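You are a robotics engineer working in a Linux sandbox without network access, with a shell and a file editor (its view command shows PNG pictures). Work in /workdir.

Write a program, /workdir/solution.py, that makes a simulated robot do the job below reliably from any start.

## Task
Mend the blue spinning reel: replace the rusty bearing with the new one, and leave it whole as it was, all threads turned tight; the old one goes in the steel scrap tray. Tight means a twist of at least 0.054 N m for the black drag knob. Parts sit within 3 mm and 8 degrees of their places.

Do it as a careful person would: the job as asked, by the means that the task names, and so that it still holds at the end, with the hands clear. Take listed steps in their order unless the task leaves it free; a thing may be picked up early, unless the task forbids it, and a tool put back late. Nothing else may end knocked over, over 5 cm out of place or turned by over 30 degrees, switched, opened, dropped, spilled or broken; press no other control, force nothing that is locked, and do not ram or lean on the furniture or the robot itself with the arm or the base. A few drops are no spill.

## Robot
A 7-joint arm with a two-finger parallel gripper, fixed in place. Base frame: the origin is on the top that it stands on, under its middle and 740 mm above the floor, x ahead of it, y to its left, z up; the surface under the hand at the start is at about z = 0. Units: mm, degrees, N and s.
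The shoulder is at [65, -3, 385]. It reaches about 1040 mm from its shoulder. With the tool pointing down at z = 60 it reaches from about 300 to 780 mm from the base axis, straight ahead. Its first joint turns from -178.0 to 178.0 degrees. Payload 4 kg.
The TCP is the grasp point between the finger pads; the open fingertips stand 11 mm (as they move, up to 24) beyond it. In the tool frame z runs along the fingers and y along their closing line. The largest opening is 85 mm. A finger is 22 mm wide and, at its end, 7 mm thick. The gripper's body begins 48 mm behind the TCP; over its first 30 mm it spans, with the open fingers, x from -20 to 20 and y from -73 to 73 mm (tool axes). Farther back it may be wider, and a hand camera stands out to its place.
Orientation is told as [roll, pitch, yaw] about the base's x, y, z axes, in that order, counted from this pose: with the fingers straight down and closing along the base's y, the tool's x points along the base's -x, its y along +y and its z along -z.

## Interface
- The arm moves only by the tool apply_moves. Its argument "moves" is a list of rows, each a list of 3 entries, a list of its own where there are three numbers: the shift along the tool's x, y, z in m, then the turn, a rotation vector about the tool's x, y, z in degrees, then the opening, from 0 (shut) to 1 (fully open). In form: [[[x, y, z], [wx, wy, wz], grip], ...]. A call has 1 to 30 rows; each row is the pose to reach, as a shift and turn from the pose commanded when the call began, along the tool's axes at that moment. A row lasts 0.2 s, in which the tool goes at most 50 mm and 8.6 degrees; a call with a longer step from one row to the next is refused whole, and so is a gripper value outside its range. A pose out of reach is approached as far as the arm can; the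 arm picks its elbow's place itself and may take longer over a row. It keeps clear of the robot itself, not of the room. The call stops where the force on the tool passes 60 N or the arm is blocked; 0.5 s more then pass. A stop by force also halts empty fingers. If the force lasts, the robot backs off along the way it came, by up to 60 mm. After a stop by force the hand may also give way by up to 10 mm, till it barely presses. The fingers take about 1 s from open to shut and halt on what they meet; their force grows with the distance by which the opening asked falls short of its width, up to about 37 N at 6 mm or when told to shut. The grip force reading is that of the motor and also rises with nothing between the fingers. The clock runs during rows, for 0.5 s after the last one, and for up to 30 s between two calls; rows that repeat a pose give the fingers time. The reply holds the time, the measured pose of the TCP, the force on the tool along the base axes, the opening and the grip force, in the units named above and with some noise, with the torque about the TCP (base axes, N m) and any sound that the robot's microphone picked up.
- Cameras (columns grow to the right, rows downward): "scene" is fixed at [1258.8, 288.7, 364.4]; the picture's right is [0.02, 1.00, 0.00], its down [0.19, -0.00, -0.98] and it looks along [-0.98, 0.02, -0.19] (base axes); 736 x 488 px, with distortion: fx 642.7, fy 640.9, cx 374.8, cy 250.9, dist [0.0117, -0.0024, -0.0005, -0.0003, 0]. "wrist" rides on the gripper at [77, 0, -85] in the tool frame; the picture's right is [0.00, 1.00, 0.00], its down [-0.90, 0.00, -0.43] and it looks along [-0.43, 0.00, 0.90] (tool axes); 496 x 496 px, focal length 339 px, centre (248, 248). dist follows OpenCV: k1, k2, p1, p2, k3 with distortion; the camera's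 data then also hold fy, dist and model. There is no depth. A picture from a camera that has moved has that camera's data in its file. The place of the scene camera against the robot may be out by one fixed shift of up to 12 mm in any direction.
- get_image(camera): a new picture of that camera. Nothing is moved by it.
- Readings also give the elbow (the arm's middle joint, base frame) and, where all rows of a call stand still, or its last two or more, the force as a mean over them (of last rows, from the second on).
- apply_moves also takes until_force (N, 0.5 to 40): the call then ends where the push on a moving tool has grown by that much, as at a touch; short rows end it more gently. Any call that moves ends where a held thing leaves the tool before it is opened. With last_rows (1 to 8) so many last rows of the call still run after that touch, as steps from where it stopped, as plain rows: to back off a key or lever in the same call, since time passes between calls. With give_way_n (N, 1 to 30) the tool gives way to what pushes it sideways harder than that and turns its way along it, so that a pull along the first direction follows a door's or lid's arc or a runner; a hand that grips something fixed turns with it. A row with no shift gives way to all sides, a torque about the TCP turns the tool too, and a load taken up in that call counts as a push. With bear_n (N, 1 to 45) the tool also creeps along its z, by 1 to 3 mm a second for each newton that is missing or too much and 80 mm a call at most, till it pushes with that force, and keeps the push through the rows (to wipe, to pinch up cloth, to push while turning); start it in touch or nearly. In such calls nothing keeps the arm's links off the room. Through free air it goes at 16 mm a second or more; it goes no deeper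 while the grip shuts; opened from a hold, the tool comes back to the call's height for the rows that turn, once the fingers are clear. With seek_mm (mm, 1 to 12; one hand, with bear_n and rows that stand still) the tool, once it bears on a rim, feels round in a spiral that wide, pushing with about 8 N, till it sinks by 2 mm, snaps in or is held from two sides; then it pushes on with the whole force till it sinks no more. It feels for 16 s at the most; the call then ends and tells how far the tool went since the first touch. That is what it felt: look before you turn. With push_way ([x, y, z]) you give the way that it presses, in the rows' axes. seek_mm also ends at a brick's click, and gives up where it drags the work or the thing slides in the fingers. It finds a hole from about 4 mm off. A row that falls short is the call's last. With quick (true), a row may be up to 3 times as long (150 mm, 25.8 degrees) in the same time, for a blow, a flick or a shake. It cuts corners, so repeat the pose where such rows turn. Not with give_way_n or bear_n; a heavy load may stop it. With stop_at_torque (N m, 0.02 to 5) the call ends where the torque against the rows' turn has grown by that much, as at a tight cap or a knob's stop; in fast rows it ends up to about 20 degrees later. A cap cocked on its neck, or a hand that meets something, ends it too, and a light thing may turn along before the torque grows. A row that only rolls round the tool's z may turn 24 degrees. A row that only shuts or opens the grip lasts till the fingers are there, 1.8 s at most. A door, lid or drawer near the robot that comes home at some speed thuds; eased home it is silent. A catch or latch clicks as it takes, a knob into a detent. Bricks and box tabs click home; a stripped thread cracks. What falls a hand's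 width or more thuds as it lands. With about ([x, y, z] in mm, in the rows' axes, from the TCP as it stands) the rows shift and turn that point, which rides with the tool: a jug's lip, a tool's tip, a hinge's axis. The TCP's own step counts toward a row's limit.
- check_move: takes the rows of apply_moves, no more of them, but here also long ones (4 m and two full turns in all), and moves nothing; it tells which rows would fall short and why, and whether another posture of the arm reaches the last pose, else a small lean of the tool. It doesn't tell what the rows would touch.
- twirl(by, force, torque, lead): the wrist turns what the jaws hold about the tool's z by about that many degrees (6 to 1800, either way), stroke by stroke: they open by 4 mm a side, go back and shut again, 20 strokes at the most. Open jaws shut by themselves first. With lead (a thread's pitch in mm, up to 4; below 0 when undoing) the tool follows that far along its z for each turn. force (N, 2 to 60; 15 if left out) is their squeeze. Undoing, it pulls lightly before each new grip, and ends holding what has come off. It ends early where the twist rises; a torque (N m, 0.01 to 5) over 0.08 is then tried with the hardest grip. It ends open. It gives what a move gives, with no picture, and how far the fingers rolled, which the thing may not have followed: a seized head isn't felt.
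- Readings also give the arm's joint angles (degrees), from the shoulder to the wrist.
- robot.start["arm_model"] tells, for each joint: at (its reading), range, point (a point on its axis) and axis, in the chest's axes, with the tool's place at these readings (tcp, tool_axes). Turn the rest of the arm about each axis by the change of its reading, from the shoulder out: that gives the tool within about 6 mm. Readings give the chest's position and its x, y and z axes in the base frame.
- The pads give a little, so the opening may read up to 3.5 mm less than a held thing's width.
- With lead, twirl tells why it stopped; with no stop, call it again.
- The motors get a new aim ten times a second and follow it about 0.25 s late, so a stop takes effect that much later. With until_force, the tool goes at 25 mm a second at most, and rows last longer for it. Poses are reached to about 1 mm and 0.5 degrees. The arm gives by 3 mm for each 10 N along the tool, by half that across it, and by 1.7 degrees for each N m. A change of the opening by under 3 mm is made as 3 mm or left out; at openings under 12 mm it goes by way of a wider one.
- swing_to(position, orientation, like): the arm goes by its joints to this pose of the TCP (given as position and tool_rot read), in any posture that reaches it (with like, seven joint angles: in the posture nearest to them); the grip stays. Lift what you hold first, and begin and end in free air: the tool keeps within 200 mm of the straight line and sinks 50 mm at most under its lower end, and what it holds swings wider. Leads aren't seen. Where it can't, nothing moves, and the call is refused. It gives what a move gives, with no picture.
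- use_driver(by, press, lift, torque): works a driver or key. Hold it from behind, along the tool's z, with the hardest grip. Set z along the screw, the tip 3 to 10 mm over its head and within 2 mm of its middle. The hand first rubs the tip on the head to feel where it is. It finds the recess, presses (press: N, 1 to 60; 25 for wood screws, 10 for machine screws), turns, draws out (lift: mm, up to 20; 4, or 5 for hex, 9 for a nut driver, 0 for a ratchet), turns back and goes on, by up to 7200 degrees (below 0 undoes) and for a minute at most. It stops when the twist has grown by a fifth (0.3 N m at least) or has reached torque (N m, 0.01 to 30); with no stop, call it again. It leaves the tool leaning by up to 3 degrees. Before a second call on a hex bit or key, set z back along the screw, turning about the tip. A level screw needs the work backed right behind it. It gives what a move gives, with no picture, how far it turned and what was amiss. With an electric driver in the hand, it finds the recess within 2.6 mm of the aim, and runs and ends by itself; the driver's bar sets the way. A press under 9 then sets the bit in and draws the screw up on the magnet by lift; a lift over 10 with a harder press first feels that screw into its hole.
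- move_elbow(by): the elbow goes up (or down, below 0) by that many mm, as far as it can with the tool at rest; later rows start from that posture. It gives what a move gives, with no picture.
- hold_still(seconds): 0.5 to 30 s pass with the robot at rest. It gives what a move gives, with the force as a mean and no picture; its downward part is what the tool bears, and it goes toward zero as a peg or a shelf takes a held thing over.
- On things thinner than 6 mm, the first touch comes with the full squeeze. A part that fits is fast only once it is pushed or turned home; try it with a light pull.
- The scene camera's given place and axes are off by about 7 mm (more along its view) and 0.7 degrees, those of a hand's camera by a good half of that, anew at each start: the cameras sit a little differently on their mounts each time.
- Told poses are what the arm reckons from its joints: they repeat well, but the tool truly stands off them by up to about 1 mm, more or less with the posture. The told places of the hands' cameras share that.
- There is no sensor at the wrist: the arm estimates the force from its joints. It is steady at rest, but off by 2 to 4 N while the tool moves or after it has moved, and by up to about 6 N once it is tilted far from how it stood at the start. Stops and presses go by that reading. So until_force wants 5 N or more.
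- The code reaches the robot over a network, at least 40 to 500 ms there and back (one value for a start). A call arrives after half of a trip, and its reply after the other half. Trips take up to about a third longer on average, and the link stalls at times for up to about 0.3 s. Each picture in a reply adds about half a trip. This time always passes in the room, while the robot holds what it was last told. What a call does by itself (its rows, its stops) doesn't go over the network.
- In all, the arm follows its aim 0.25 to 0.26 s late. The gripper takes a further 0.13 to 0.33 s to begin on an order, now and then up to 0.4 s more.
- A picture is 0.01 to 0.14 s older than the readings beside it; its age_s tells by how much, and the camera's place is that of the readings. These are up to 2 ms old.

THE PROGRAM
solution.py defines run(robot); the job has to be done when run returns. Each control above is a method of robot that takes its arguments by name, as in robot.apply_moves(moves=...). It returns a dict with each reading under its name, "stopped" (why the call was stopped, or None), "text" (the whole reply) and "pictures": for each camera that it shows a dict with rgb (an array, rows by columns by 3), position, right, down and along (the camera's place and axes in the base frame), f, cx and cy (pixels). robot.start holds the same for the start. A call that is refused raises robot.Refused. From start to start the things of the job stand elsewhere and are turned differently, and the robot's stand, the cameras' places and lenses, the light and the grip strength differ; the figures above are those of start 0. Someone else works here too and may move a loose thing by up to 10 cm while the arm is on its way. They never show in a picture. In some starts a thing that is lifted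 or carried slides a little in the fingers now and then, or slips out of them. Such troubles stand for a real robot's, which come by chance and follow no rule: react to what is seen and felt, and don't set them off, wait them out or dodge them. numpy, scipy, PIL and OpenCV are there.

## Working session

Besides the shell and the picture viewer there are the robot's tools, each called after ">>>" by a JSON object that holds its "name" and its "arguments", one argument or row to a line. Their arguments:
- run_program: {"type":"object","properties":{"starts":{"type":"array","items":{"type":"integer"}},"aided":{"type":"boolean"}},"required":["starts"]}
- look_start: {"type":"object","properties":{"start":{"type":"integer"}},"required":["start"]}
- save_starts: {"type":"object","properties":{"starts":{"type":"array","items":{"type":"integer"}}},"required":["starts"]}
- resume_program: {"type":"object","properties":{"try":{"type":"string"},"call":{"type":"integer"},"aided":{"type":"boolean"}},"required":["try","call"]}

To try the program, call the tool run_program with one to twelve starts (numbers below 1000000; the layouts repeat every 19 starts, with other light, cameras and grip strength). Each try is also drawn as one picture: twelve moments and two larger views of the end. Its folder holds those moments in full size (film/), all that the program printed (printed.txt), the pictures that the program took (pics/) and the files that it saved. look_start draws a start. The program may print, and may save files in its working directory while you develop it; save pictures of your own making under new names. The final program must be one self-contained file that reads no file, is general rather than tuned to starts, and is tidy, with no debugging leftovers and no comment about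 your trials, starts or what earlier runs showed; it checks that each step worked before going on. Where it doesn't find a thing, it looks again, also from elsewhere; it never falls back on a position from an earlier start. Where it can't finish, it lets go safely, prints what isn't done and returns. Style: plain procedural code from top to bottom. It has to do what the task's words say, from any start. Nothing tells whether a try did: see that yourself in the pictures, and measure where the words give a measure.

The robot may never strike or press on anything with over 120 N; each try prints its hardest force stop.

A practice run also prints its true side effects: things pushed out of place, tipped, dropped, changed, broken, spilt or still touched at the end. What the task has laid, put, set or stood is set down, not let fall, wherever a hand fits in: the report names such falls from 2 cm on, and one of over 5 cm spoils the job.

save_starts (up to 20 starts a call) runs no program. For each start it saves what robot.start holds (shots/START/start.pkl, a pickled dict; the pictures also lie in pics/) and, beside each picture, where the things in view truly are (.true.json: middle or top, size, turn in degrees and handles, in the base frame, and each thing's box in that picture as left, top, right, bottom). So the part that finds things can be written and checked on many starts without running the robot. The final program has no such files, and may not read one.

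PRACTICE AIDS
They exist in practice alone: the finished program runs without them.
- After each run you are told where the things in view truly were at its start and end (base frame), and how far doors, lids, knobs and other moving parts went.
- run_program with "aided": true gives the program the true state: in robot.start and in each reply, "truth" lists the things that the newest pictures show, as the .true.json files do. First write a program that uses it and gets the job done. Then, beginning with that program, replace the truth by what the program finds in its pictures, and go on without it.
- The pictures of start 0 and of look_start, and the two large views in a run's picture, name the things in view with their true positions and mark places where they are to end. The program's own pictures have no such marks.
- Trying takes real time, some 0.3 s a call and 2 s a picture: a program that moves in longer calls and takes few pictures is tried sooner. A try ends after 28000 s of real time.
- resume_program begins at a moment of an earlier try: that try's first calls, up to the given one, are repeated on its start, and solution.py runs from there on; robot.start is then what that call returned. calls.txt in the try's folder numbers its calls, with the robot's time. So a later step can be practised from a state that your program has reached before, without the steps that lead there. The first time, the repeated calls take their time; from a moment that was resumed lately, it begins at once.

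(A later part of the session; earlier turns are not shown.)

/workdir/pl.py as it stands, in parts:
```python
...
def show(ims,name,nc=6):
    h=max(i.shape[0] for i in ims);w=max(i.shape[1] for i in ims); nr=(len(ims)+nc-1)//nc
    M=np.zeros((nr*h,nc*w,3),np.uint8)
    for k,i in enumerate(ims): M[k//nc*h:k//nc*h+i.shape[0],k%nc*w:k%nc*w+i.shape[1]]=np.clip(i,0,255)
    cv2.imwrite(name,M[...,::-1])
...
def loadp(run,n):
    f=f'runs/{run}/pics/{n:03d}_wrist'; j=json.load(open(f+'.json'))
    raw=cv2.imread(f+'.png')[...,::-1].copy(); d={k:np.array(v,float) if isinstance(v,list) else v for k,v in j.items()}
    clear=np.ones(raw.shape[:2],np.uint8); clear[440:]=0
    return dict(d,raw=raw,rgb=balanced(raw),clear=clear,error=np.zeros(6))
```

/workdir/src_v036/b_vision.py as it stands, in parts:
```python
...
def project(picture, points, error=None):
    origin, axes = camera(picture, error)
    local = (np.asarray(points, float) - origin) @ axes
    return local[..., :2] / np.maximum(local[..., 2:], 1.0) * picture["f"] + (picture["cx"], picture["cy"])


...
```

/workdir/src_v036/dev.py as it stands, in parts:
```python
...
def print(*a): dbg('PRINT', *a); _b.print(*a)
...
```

View /workdir/m.png

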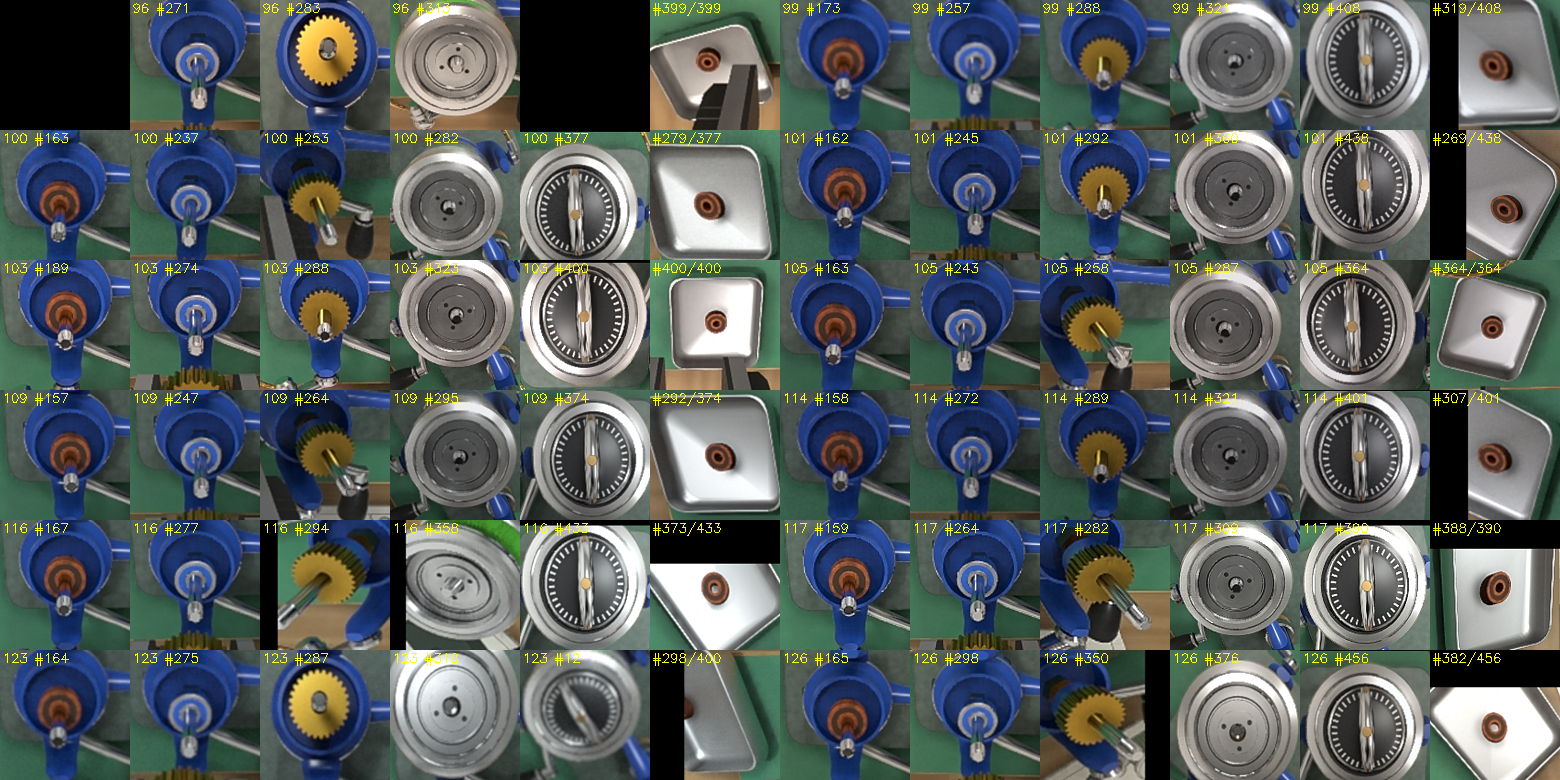

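```bash
cd /workdir && cat > t35.py <<'EOF'
exec(open('pl.py').read())
ims=[]
r='036_start123'; ns=sorted(int(f.split('/')[-1][:3]) for f in glob.glob(f'runs/{r}/pics/*_wrist.png'))
c=np.array([804,221,22.]); ok=[n for n in ns if (lambda uv:60<uv[0]<436 and 60<uv[1]<320)(project(loadp(r,n),c))]
print(ok)
for n in ok[-2:]: ims.append(loadp(r,n)['raw'])
r='036_start96'; ns=sorted(int(f.split('/')[-1][:3]) for f in glob.glob(f'runs/{r}/pics/*_wrist.png'))
ims.append(loadp(r,ns[-1])['raw'])
show(ims,'m.png',3)
EOF
python3 t35.py
```

```text
[25, 27, 29, 35, 134, 153, 162, 177, 184, 187, 189, 262, 291, 294]
```

View /workdir/m.png

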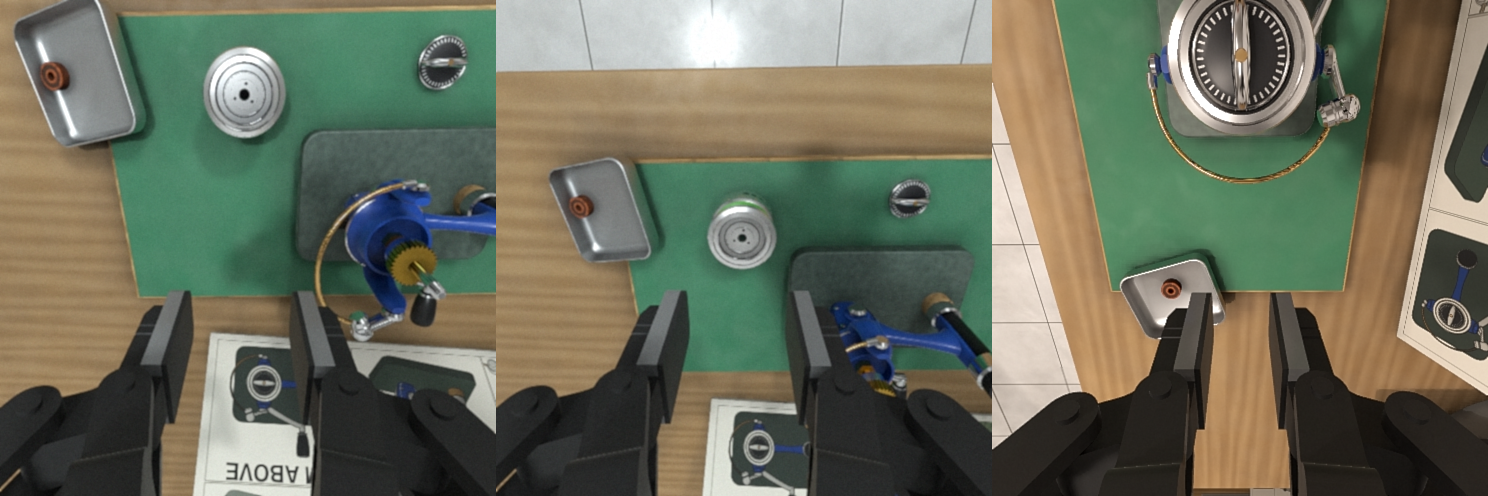

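>>> {"name": "run_program", "arguments": {
  "starts": [121,125,127,129,130,131,132,1004,2017,3033,40404,77777]
}}

```text
start 121: the program ran to its end; ended at 642 s after 413 calls; force stops 0; side effects: none; picture: runs/037_start121/film.png
truly, at the start (base frame, mm): new bearing middle [759.0, 75.0, 18.0], turned 105.0 degrees; spool with green line middle [619.0, 103.0, 148.0], turned 45.0 degrees; black drag knob middle [619.0, 103.0, 177.0], turned 45.0 degrees; scrap top [711.0, 206.0, 18.0], turned -178.0 degrees; spinning reel leaflet middle [431.0, 310.0, 133.0], turned 37.0 degrees; blue spinning reel middle [581.0, 93.0, 94.0], turned 45.0 degrees
truly, at the end (base frame, mm): spool with green line middle [620.0, 103.0, 148.0], turned 45.0 degrees; black drag knob middle [620.0, 103.0, 177.0], turned 47.0 degrees; rusty bearing middle [713.0, 208.0, 22.0], turned 9.0 degrees; scrap top [711.0, 206.0, 18.0], turned -178.0 degrees; blue spinning reel middle [581.0, 93.0, 94.0], turned 45.0 degrees; reel service board middle [623.0, 85.0, 7.0], turned 45.0 degrees; spinning reel leaflet middle [431.0, 310.0, 133.0], turned 37.0 degrees; steel scrap tray middle [711.0, 206.0, 24.0], turned -178.0 degrees
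the click gear slipped out of the fingers; trying again
the click gear is no longer where it was; trying again
The drag knob is tight: 0.41 N m.
The reel is mended.

start 125: the program ran to its end; ended at 538 s after 292 calls; force stops 0; side effects: none; picture: runs/037_start125/film.png
truly, at the start (base frame, mm): new bearing middle [772.0, 112.0, 18.0], turned 79.0 degrees; spool with green line middle [619.0, 103.0, 148.0], turned 45.0 degrees; black drag knob middle [619.0, 103.0, 177.0], turned 45.0 degrees; scrap top [701.0, 203.0, 18.0], turned -9.0 degrees; spinning reel leaflet middle [441.0, 296.0, 133.0], turned 42.0 degrees; blue spinning reel middle [580.0, 93.0, 94.0], turned 45.0 degrees
truly, at the end (base frame, mm): new bearing middle [619.0, 103.0, 133.0], turned 98.0 degrees; brass click gear middle [619.0, 103.0, 141.0], turned 45.0 degrees; spool with green line middle [454.0, 136.0, 27.0], turned 130.0 degrees; black drag knob middle [660.0, -5.0, 22.0], turned 56.0 degrees; rusty bearing middle [700.0, 203.0, 22.0], turned 165.0 degrees; scrap top [701.0, 203.0, 18.0], turned -9.0 degrees; spinning reel leaflet middle [441.0, 297.0, 133.0], turned 41.0 degrees; blue spinning reel middle [581.0, 93.0, 94.0], turned 45.0 degrees; reel service board middle [622.0, 85.0, 7.0], turned 45.0 degrees; steel scrap tray middle [701.0, 203.0, 24.0], turned -9.0 degrees
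the spool slipped out of the fingers; trying again
there is no room to grip the spool; trying again
there is no room to grip the spool; trying again
there is no room to grip the spool; trying again
there is no room to grip the spool; trying again
there is no room to grip the spool; trying again
there is no room to grip the spool; trying again
Could not fit the spool: too many attempts failed.
Not done: fit the spool; screw the drag knob tight.

start 127: the program ran to its end; ended at 669 s after 366 calls; force stops 0; side effects: none; picture: runs/037_start127/film.png
truly, at the start (base frame, mm): new bearing middle [370.0, 514.0, 11.0], turned 155.0 degrees; spool with green line middle [490.0, 365.0, 148.0], turned 180.0 degrees; black drag knob middle [490.0, 365.0, 177.0], turned 180.0 degrees; scrap top [361.0, 384.0, 18.0], turned 5.0 degrees; steel scrap tray middle [361.0, 384.0, 24.0], turned 5.0 degrees
truly, at the end (base frame, mm): spool with green line middle [490.0, 363.0, 148.0], turned -179.0 degrees; black drag knob middle [490.0, 364.0, 177.0], turned 2.0 degrees; rusty bearing middle [360.0, 381.0, 22.0], turned -150.0 degrees; scrap top [361.0, 383.0, 18.0], turned 5.0 degrees; blue spinning reel middle [523.0, 344.0, 94.0], turned -180.0 degrees; steel scrap tray middle [361.0, 383.0, 24.0], turned 5.0 degrees; reel service board middle [500.0, 379.0, 7.0], turned 180.0 degrees; spinning reel leaflet middle [544.0, 104.0, 133.0], turned -179.0 degrees
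The drag knob is tight: 0.54 N m.
The reel is mended.

start 129: the program ran to its end; ended at 631 s after 356 calls; force stops 0; side effects: none; picture: runs/037_start129/film.png
truly, at the start (base frame, mm): new bearing middle [686.0, 115.0, 18.0], turned 18.0 degrees; spool with green line middle [583.0, 138.0, 148.0], turned 45.0 degrees; black drag knob middle [583.0, 138.0, 177.0], turned 45.0 degrees; scrap top [698.0, 240.0, 18.0], turned 64.0 degrees
truly, at the end (base frame, mm): spool with green line middle [581.0, 138.0, 148.0], turned 45.0 degrees; black drag knob middle [582.0, 138.0, 177.0], turned 49.0 degrees; rusty bearing middle [697.0, 241.0, 22.0], turned 60.0 degrees; scrap top [697.0, 240.0, 18.0], turned 64.0 degrees; blue spinning reel middle [544.0, 129.0, 94.0], turned 45.0 degrees; reel service board middle [586.0, 120.0, 7.0], turned 45.0 degrees; spinning reel leaflet middle [434.0, 357.0, 133.0], turned 47.0 degrees; steel scrap tray middle [697.0, 240.0, 24.0], turned 64.0 degrees
The drag knob is tight: 0.66 N m.
The reel is mended.

start 130: the program ran to its end; ended at 619 s after 369 calls; force stops 0; side effects: none; picture: runs/037_start130/film.png
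truly, at the start (base frame, mm): new bearing middle [384.0, 361.0, 18.0], turned -19.0 degrees; spool with green line middle [490.0, 365.0, 148.0], turned 180.0 degrees; black drag knob middle [490.0, 365.0, 177.0], turned 180.0 degrees; scrap top [283.0, 478.0, 18.0], turned -27.0 degrees; spinning reel leaflet middle [517.0, 89.0, 133.0], turned 178.0 degrees
truly, at the end (base frame, mm): spool with green line middle [489.0, 365.0, 148.0], turned -180.0 degrees; black drag knob middle [490.0, 365.0, 177.0], turned 0.0 degrees; rusty bearing middle [286.0, 484.0, 22.0], turned 150.0 degrees; scrap top [283.0, 478.0, 18.0], turned -27.0 degrees; blue spinning reel middle [524.0, 345.0, 94.0], turned 180.0 degrees; reel service board middle [500.0, 380.0, 7.0], turned 180.0 degrees; steel scrap tray middle [283.0, 478.0, 24.0], turned -27.0 degrees; spinning reel leaflet middle [517.0, 89.0, 133.0], turned 178.0 degrees
The drag knob is tight: 0.38 N m.
The reel is mended.

start 131: the program ran to its end; ended at 582 s after 328 calls; force stops 0; side effects: none; picture: runs/037_start131/film.png
truly, at the start (base frame, mm): new bearing middle [695.0, 230.0, 4.0], turned 16.0 degrees; spool with green line middle [477.0, 244.0, 148.0], turned 45.0 degrees; black drag knob middle [477.0, 244.0, 177.0], turned 45.0 degrees; scrap top [569.0, 364.0, 18.0], turned 45.0 degrees; blue spinning reel middle [439.0, 234.0, 94.0], turned 45.0 degrees
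truly, at the end (base frame, mm): spool with green line middle [477.0, 246.0, 148.0], turned 44.0 degrees; black drag knob middle [478.0, 245.0, 177.0], turned 47.0 degrees; rusty bearing middle [571.0, 368.0, 22.0], turned 45.0 degrees; scrap top [569.0, 365.0, 18.0], turned 45.0 degrees; blue spinning reel middle [439.0, 235.0, 94.0], turned 45.0 degrees; reel service board middle [481.0, 227.0, 7.0], turned 45.0 degrees; spinning reel leaflet middle [311.0, 466.0, 133.0], turned 42.0 degrees; steel scrap tray middle [569.0, 365.0, 24.0], turned 45.0 degrees
The drag knob is tight: 0.54 N m.
The reel is mended.

start 132: the program ran to its end; ended at 561 s after 323 calls; force stops 0; side effects: none; picture: runs/037_start132/film.png
truly, at the start (base frame, mm): new bearing middle [364.0, 534.0, 4.0], turned -161.0 degrees; spool with green line middle [490.0, 365.0, 148.0], turned 180.0 degrees; black drag knob middle [490.0, 365.0, 177.0], turned 180.0 degrees; scrap top [448.0, 506.0, 18.0], turned -168.0 degrees; steel scrap tray middle [448.0, 508.0, 24.0], turned -168.0 degrees; blue spinning reel middle [524.0, 345.0, 94.0], turned 180.0 degrees; reel service board middle [500.0, 380.0, 7.0], turned 180.0 degrees
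truly, at the end (base frame, mm): spool with green line middle [489.0, 366.0, 148.0], turned -180.0 degrees; black drag knob middle [490.0, 365.0, 177.0], turned -18.0 degrees; rusty bearing middle [449.0, 513.0, 21.0], turned -166.0 degrees; scrap top [448.0, 509.0, 17.0], turned -168.0 degrees; blue spinning reel middle [523.0, 345.0, 94.0], turned 180.0 degrees; steel scrap tray middle [448.0, 511.0, 23.0], turned -168.0 degrees; reel service board middle [500.0, 380.0, 7.0], turned 180.0 degrees; spinning reel leaflet middle [581.0, 84.0, 133.0], turned 173.0 degrees
The drag knob is tight: 0.37 N m.
The reel is mended.

start 1004: the program ran to its end; ended at 659 s after 364 calls; force stops 0; side effects: none; picture: runs/037_start1004/film.png
truly, at the start (base frame, mm): new bearing middle [384.0, 361.0, 18.0], turned -19.0 degrees; spool with green line middle [490.0, 365.0, 148.0], turned 180.0 degrees; black drag knob middle [490.0, 365.0, 177.0], turned 180.0 degrees; scrap top [283.0, 478.0, 18.0], turned -27.0 degrees; steel scrap tray middle [283.0, 478.0, 24.0], turned -27.0 degrees
truly, at the end (base frame, mm): spool with green line middle [489.0, 365.0, 148.0], turned 180.0 degrees; black drag knob middle [489.0, 364.0, 177.0], turned 1.0 degrees; rusty bearing middle [288.0, 484.0, 22.0], turned 150.0 degrees; scrap top [282.0, 477.0, 18.0], turned -27.0 degrees; blue spinning reel middle [523.0, 344.0, 94.0], turned -180.0 degrees; reel service board middle [499.0, 379.0, 7.0], turned 180.0 degrees; steel scrap tray middle [282.0, 477.0, 24.0], turned -27.0 degrees; spinning reel leaflet middle [517.0, 89.0, 133.0], turned 178.0 degrees
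the hand met something on its way; trying again
the hand met something on its way; trying again
the hand met something on its way; trying again
The drag knob is tight: 0.59 N m.
The reel is mended.

start 2017: the program ran to its end; ended at 663 s after 352 calls; force stops 0; side effects: none; picture: runs/037_start2017/film.png
truly, at the start (base frame, mm): new bearing middle [808.0, 165.0, 18.0], turned 43.0 degrees; spool with green line middle [619.0, 103.0, 148.0], turned 45.0 degrees; black drag knob middle [619.0, 103.0, 177.0], turned 45.0 degrees; scrap top [768.0, 41.0, 16.0], turned -141.0 degrees
truly, at the end (base frame, mm): spool with green line middle [617.0, 102.0, 148.0], turned 45.0 degrees; black drag knob middle [618.0, 102.0, 177.0], turned 48.0 degrees; rusty bearing middle [770.0, 41.0, 20.0], turned 46.0 degrees; scrap top [769.0, 39.0, 15.0], turned -140.0 degrees; blue spinning reel middle [580.0, 93.0, 94.0], turned 45.0 degrees; reel service board middle [622.0, 85.0, 7.0], turned 45.0 degrees; steel scrap tray middle [770.0, 38.0, 21.0], turned -140.0 degrees; spinning reel leaflet middle [502.0, 345.0, 133.0], turned 47.0 degrees
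The drag knob is tight: 0.54 N m.
The reel is mended.

start 3033: the program ran to its end; ended at 547 s after 326 calls; force stops 0; side effects: none; picture: runs/037_start3033/film.png
truly, at the start (base frame, mm): new bearing middle [613.0, 285.0, 18.0], turned 117.0 degrees; spool with green line middle [548.0, 173.0, 148.0], turned 45.0 degrees; black drag knob middle [548.0, 173.0, 177.0], turned 45.0 degrees; scrap top [758.0, 167.0, 15.0], turned 60.0 degrees; spinning reel leaflet middle [410.0, 399.0, 133.0], turned 54.0 degrees; blue spinning reel middle [510.0, 164.0, 94.0], turned 45.0 degrees; reel service board middle [552.0, 156.0, 7.0], turned 45.0 degrees
truly, at the end (base frame, mm): spool with green line middle [549.0, 173.0, 148.0], turned 44.0 degrees; black drag knob middle [549.0, 173.0, 177.0], turned 48.0 degrees; rusty bearing middle [759.0, 167.0, 20.0], turned 44.0 degrees; scrap top [759.0, 166.0, 15.0], turned 59.0 degrees; blue spinning reel middle [511.0, 163.0, 94.0], turned 45.0 degrees; reel service board middle [552.0, 156.0, 7.0], turned 45.0 degrees; spinning reel leaflet middle [410.0, 399.0, 133.0], turned 54.0 degrees; steel scrap tray middle [760.0, 165.0, 21.0], turned 59.0 degrees
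The drag knob is tight: 0.71 N m.
The reel is mended.

start 40404: the program ran to its end; ended at 784 s after 402 calls; force stops 0; side effects: none; picture: runs/037_start40404/film.png
truly, at the start (base frame, mm): new bearing middle [303.0, 473.0, 18.0], turned -126.0 degrees; spool with green line middle [490.0, 365.0, 148.0], turned 180.0 degrees; black drag knob middle [490.0, 365.0, 177.0], turned 180.0 degrees; scrap top [355.0, 342.0, 18.0], turned 163.0 degrees; spinning reel leaflet middle [488.0, 109.0, 133.0], turned -173.0 degrees
truly, at the end (base frame, mm): spool with green line middle [491.0, 366.0, 148.0], turned 180.0 degrees; black drag knob middle [491.0, 365.0, 177.0], turned 1.0 degrees; rusty bearing middle [356.0, 340.0, 22.0], turned 150.0 degrees; scrap top [356.0, 342.0, 18.0], turned 163.0 degrees; blue spinning reel middle [525.0, 345.0, 94.0], turned -180.0 degrees; steel scrap tray middle [356.0, 342.0, 24.0], turned 163.0 degrees; reel service board middle [501.0, 380.0, 7.0], turned -180.0 degrees; spinning reel leaflet middle [488.0, 109.0, 133.0], turned -173.0 degrees
the new bearing is no longer where it was; trying again
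the click gear slipped out of the fingers; trying again
The drag knob is tight: 0.51 N m.
The reel is mended.

start 77777: the program ran to its end; ended at 598 s after 346 calls; force stops 0; side effects: none; picture: runs/037_start77777/film.png
truly, at the start (base frame, mm): new bearing middle [303.0, 473.0, 18.0], turned -126.0 degrees; spool with green line middle [490.0, 365.0, 148.0], turned 180.0 degrees; black drag knob middle [490.0, 365.0, 177.0], turned 180.0 degrees; scrap top [355.0, 342.0, 18.0], turned 163.0 degrees; steel scrap tray middle [355.0, 342.0, 24.0], turned 163.0 degrees; blue spinning reel middle [524.0, 345.0, 94.0], turned 180.0 degrees; spinning reel leaflet middle [488.0, 109.0, 133.0], turned -173.0 degrees; reel service board middle [500.0, 380.0, 7.0], turned 180.0 degrees
truly, at the end (base frame, mm): spool with green line middle [488.0, 364.0, 148.0], turned 180.0 degrees; black drag knob middle [488.0, 364.0, 177.0], turned 1.0 degrees; rusty bearing middle [352.0, 338.0, 22.0], turned 150.0 degrees; scrap top [354.0, 341.0, 18.0], turned 163.0 degrees; blue spinning reel middle [522.0, 344.0, 94.0], turned -180.0 degrees; steel scrap tray middle [354.0, 341.0, 24.0], turned 163.0 degrees; reel service board middle [499.0, 379.0, 7.0], turned 180.0 degrees; spinning reel leaflet middle [488.0, 109.0, 133.0], turned -173.0 degrees
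The drag knob is tight: 0.48 N m.
The reel is mended.
```

View /workdir/runs/037_start125/film.png

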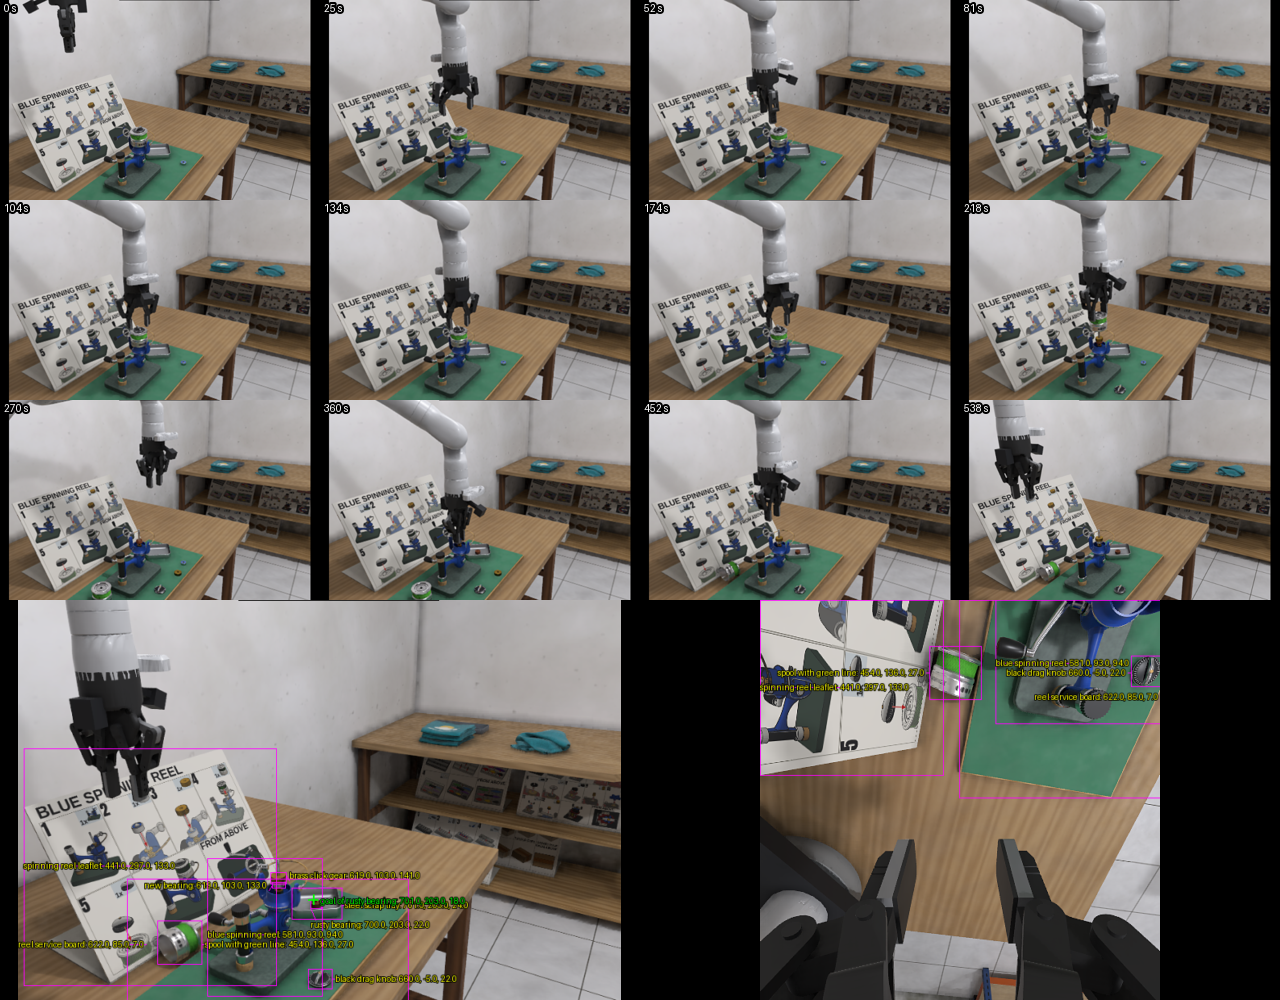

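View /workdir/runs/037_start1004/film.png

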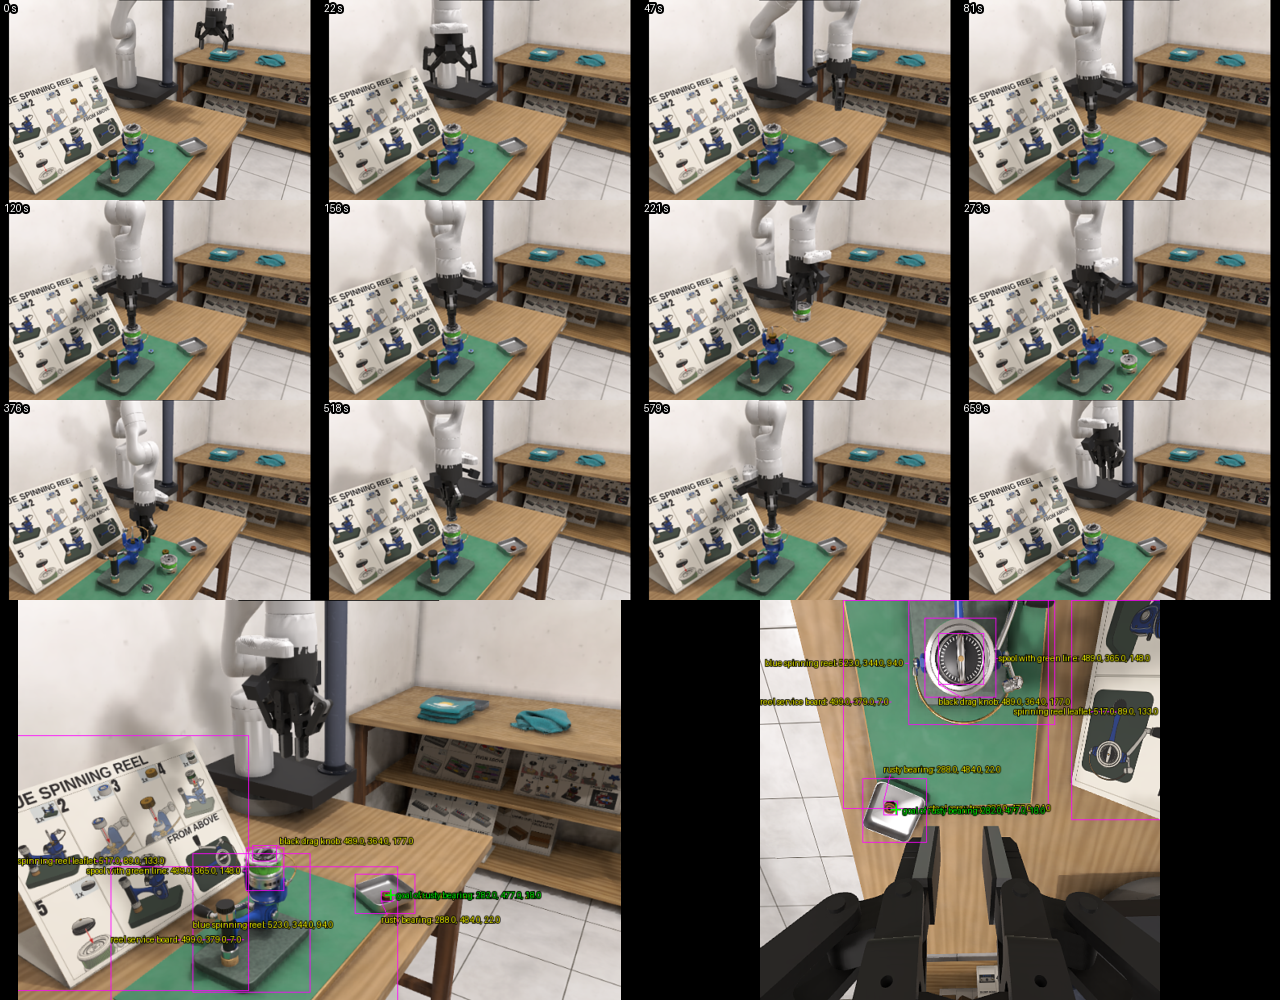

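```bash
cd /workdir; ls runs/037_start1004; head -70 runs/037_start1004/calls.txt | awk '{printf "%s | ", $0} END {print ""}'; cat runs/037_start1004/pics/004_wrist.json 2>/dev/null | head -c 600; ls runs/037_start1004/pics | grep png | tr '\n' ' '
```

```text
calls.txt
film
film.png
pics
printed.txt
solution.py
1 0.2 s get_image | 2 0.6 s get_image | 3 1.9 s apply_moves | 4 2.3 s get_image | 5 2.8 s get_image | 6 4.3 s apply_moves | 7 4.5 s get_image | 8 5.0 s get_image | 9 6.2 s apply_moves | 10 6.5 s get_image | 11 6.9 s get_image | 12 8.0 s apply_moves | 13 9.0 s apply_moves | 14 14.2 s swing_to | 15 15.2 s apply_moves | 16 15.4 s get_image | 17 16.7 s apply_moves | 18 17.0 s get_image | 19 22.3 s apply_moves | 20 22.6 s get_image | 21 27.6 s apply_moves | 22 27.9 s get_image | 23 32.3 s apply_moves | 24 32.6 s get_image | 25 34.9 s apply_moves | 26 35.2 s get_image | 27 39.4 s apply_moves | 28 39.7 s get_image | 29 42.3 s apply_moves | 30 43.5 s apply_moves | 31 43.7 s get_image | 32 45.5 s apply_moves | 33 45.8 s get_image | 34 47.5 s apply_moves | 35 47.7 s get_image | 36 49.6 s apply_moves | 37 50.6 s apply_moves | 38 50.9 s get_image | 39 52.8 s apply_moves | 40 53.8 s apply_moves | 41 54.1 s get_image | 42 55.8 s apply_moves | 43 56.1 s get_image | 44 58.2 s apply_moves | 45 60.0 s apply_moves | 46 61.2 s apply_moves | 47 62.8 s apply_moves | 48 64.3 s apply_moves | 49 67.6 s apply_moves | 50 69.4 s apply_moves | 51 72.9 s apply_moves | 52 74.8 s apply_moves | 53 78.5 s apply_moves | 54 80.7 s apply_moves | 55 84.3 s apply_moves | 56 86.5 s apply_moves | 57 90.4 s apply_moves | 58 92.0 s apply_moves | 59 95.6 s apply_moves | 60 97.4 s apply_moves | 61 101.2 s apply_moves | 62 103.1 s apply_moves | 63 106.7 s apply_moves | 64 108.5 s apply_moves | 65 112.3 s apply_moves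 | 66 114.2 s apply_moves | 67 117.8 s apply_moves | 68 119.6 s apply_moves | 69 123.4 s apply_moves | 70 125.2 s apply_moves | 
000_scene.png 000_wrist.png 001_scene.png 002_wrist.png 004_scene.png 005_wrist.png 007_scene.png 008_wrist.png 010_scene.png 011_wrist.png 017_wrist.png 019_wrist.png 022_wrist.png 025_wrist.png 027_wrist.png 030_wrist.png 032_wrist.png 036_wrist.png 038_wrist.png 041_wrist.png 044_wrist.png 048_wrist.png 050_wrist.png 123_wrist.png 132_wrist.png 144_wrist.png 153_wrist.png 164_wrist.png 173_wrist.png 177_wrist.png 189_wrist.png 198_wrist.png 201_wrist.png 204_wrist.png 206_wrist.png 208_wrist.png 210_wrist.png 216_wrist.png 218_wrist.png 227_wrist.png 238_wrist.png 240_wrist.png 244_wrist.png 246_wrist.png 254_wrist.png 264_wrist.png 266_wrist.png 268_wrist.png 270_wrist.png 273_wrist.png 277_wrist.png 279_wrist.png 288_wrist.png 297_wrist.png 300_wrist.png 302_wrist.png 304_wrist.png 308_wrist.png 312_wrist.png 314_wrist.png 321_wrist.png 330_wrist.png 332_wrist.png 335_wrist.png 337_wrist.png 339_wrist.png 343_wrist.png 346_wrist.png 354_wrist.png 409_wrist.png 411_wrist.png 
```

```bash
cd /workdir && cmp solution.py runs/037_start125/solution.py && echo same && wc -l solution.py && ls runs | tail -15 && cat build.sh && ls runs/037_start1004 && head -20 runs/037_start1004/calls.txt && cat runs/037_start1004/printed.txt
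```

```text
same
1593 solution.py
036_start126
036_start96
036_start99
037_start1004
037_start121
037_start125
037_start127
037_start129
037_start130
037_start131
037_start132
037_start2017
037_start3033
037_start40404
037_start77777
#!/bin/bash
cd /workdir
if [ "$1" = final ]; then cat src/[a-e]_*.py | grep -v '#D$' > solution.py; else cat src/[a-e]_*.py src/dev.py $2 > solution.py; fi
python3 -c "import ast;ast.parse(open('solution.py').read())"
calls.txt
film
film.png
pics
printed.txt
solution.py
1 0.2 s get_image
2 0.6 s get_image
3 1.9 s apply_moves
4 2.3 s get_image
5 2.8 s get_image
6 4.3 s apply_moves
7 4.5 s get_image
8 5.0 s get_image
9 6.2 s apply_moves
10 6.5 s get_image
11 6.9 s get_image
12 8.0 s apply_moves
13 9.0 s apply_moves
14 14.2 s swing_to
15 15.2 s apply_moves
16 15.4 s get_image
17 16.7 s apply_moves
18 17.0 s get_image
19 22.3 s apply_moves
20 22.6 s get_image
the hand met something on its way; trying again
the hand met something on its way; trying again
the hand met something on its way; trying again
The drag knob is tight: 0.59 N m.
The reel is mended.
```

```bash
cd /workdir && grep -n "def unwind_arm" -A45 solution.py; grep -n "the hand met something" -B25 -A10 solution.py
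```

```text
650:def unwind_arm(near):
651-    """Bring the arm into its plain posture, elbow up and wrist mid-range, high over a place."""
652-    yaw = unwound(near, bearing_of(near - S.shoulder) + 180)
653-    high = within_reach(at_height(near, 420))
654-    move(within_reach(at_height(S.aim, max(S.aim[2], 400))), lean=0.0)
655-    try:
656-        take_in(S.robot.swing_to(position=high.tolist(), orientation=[0.0, 0.0, wrap(yaw)],
657-                                 like=[yaw - 180, 30.0, 0.0, 70.0, 0.0, 80.0, 0.0]), as_aim=True)
658-    except S.robot.Refused:
659-        move(S.aim, unwound(S.aim, yaw))
660-    move(high, yaw, 0.0)
661-
662-
663-# ---------------------------------------------------------------- looking for things
664-
665-def prepared(picture, on_hand=True):
666-    """A picture with its camera's error, and a mask of where the fingers leave it clear."""
667-    clear = np.ones(picture["rgb"].shape[:2], np.uint8)
668-    if on_hand:
669-        half, tip = S.reply["width"] / 2, tip_reach(S.reply["width"])
670-        picture = dict(picture, error=S.camera_error)
671-        for side in (-1, 1):
672-            for outline in ([(11, half, tip), (11, half + 14, tip), (11, half + 14, tip - 38), (11, half, tip - 38),
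673-                             (-11, half, tip - 38), (-11, half, tip)],
674-                            [(20, half + 4, tip - 36), (20, half + 32, tip - 40), (20, 73, -55), (20, 4, -55)]):
675-                corners = project(picture, S.position + (np.array(outline) * (1, side, 1)) @ S.axes.T)
676-                cv2.fillConvexPoly(clear, cv2.convexHull(np.round(corners).astype(np.int32)), 0)
677-        clear[440:] = 0
678-    return dict(picture, rgb=balanced(picture["rgb"]), clear=clear, error=S.camera_error if on_hand else np.zeros(6))
679-
680-
681-def snap(name="wrist"):
682-    picture = prepared(S.robot.get_image(camera=name)["pictures"][name], name == "wrist")
683-    return picture
684-
685-
686-def view_pose(point, z, yaw, slant):
687-    """Where the TCP stands, at height z, when the camera sees a point at a slant from the vertical."""
688-    return at_height(point + (77 - (z + 85 - point[2]) * np.tan(np.radians(slant))) * heading(yaw), z)
689-
690-
691-def look_at(point, slant=12.0, z=TRAVEL_Z, unlike=(), apart=0.35):
692-    """A picture of a point from above, past the reel, from a direction apart from those of other pictures."""
693-    z = max(z, travel_height())
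694-    rim = point + 18 * np.array([heading(angle) for angle in range(0, 360, 90)])
695-    options, reel = [], reel_balls()
549-        rows.append([(S.aim_axes.T @ (position - S.aim) / 1000).tolist(), turn.tolist(), S.grip])
550-    reply = S.robot.apply_moves(moves=rows, **options)
551-    S.aim, S.aim_axes = poses[-1]
552-    return bool(take_in(reply)["stopped"])
553-
554-
555-def follow(way, **options):
556-    """Go through rows of x, y, z, yaw and lean; tells whether it was stopped."""
557-    poses = [(row[:3], hand_axes(*row[3:])) for row in way]
558-    return any(send(poses[first:first + 30], **options) for first in range(0, len(poses), 30))
559-
560-
561-def glide(position, yaw=None, lean=None, step=35.0, turn=7.5, **options):
562-    """Go straight to a pose by step mm and turn degrees a row; tells whether it was stopped."""
563-    start = np.array([*S.aim, S.yaw, S.lean])
564-    end = np.array([*position, S.yaw if yaw is None else yaw, S.lean if lean is None else lean])
565-    count = int(np.ceil(max(np.linalg.norm((end - start)[:3]) / step, np.linalg.norm((end - start)[3:]) / turn, 1)))
566-    return follow(np.linspace(start, end, count + 1)[1:], **options)
567-
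568-
569-def move(position, yaw=None, lean=None, step=35.0):
570-    """Go to a pose through free air, and make sure that the hand is there."""
571-    yaw, lean = S.yaw if yaw is None else yaw, S.lean if lean is None else lean
572-    for _ in range(3):
573-        if glide(position, yaw, lean, step):
574:            raise Setback("the hand met something on its way")
575-        miss = np.linalg.norm(S.position - position)
576-        askew = Rotation.from_matrix(S.axes.T @ hand_axes(yaw, lean)).magnitude()
577-        if miss < 1.4 and askew < np.radians(0.6):
578-            return
579-        take_in(S.reply, as_aim=True)
580-    if miss > 4 or askew > np.radians(2):
581-        raise Setback("the arm does not reach its aim")
582-
583-
584-def feel(distance, force=6.0, step=4.0, way=None):
--
1254-            return True
1255-    return False
1256-
1257-
1258-def turn_strokes():
1259-    """The yaws between which the hand turns the knob, half a turn apart."""
1260-    middle = bearing_of(at_height(S.reel, 0) - S.shoulder) + 180
1261-    return middle - 90, middle + 90
1262-
1263-
1264-def grip_fin():
1265-    """Look at the knob on the shaft and take hold of its fin."""
1266-    low, high = turn_strokes()
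1267-    picture = find_shaft(S.yaw if low <= S.yaw <= high else low + 90)
1268-    fin = fin_direction(picture, top_face())
1269-    S.first_turns.setdefault("drag knob", fin)
1270-    grip_top_part(low + (fin - low) % 180)
1271-
1272-
1273-def regrip_fin(yaw):
1274-    """Open wider than the fin is long, turn the empty hand by half a turn to yaw, and grip again."""
1275-    S.held = None
1276-    set_grip(46)
1277-    raise_elbow()
1278-    if glide(grip_position(), yaw, 0.0, turn=13):
1279:        raise Setback("the hand met something while it turned back")
1280-    close_on("drag knob", PARTS["drag knob"]["seat"] + S.rise)
1281-
1282-
1283-def turn_knob(yaw, turn, press=0.0, **options):
1284-    """Turn the held knob about the shaft to a yaw, following its thread; tells whether it was stopped."""
1285-    start, z = S.yaw, S.position[2] - press
1286-    shaft = S.aim + S.aim_axes @ S.held.offset
1287-    yaws = np.linspace(start, yaw, int(np.ceil(abs(yaw - start) / turn)) + 1)
1288-    way = [[*at_height(shaft - hand_axes(a) @ S.held.offset, z + THREAD_PITCH * (a - start) / 360), a, 0.0] for a in yaws]
1289-    stopped = follow(np.array(way), **options)
```

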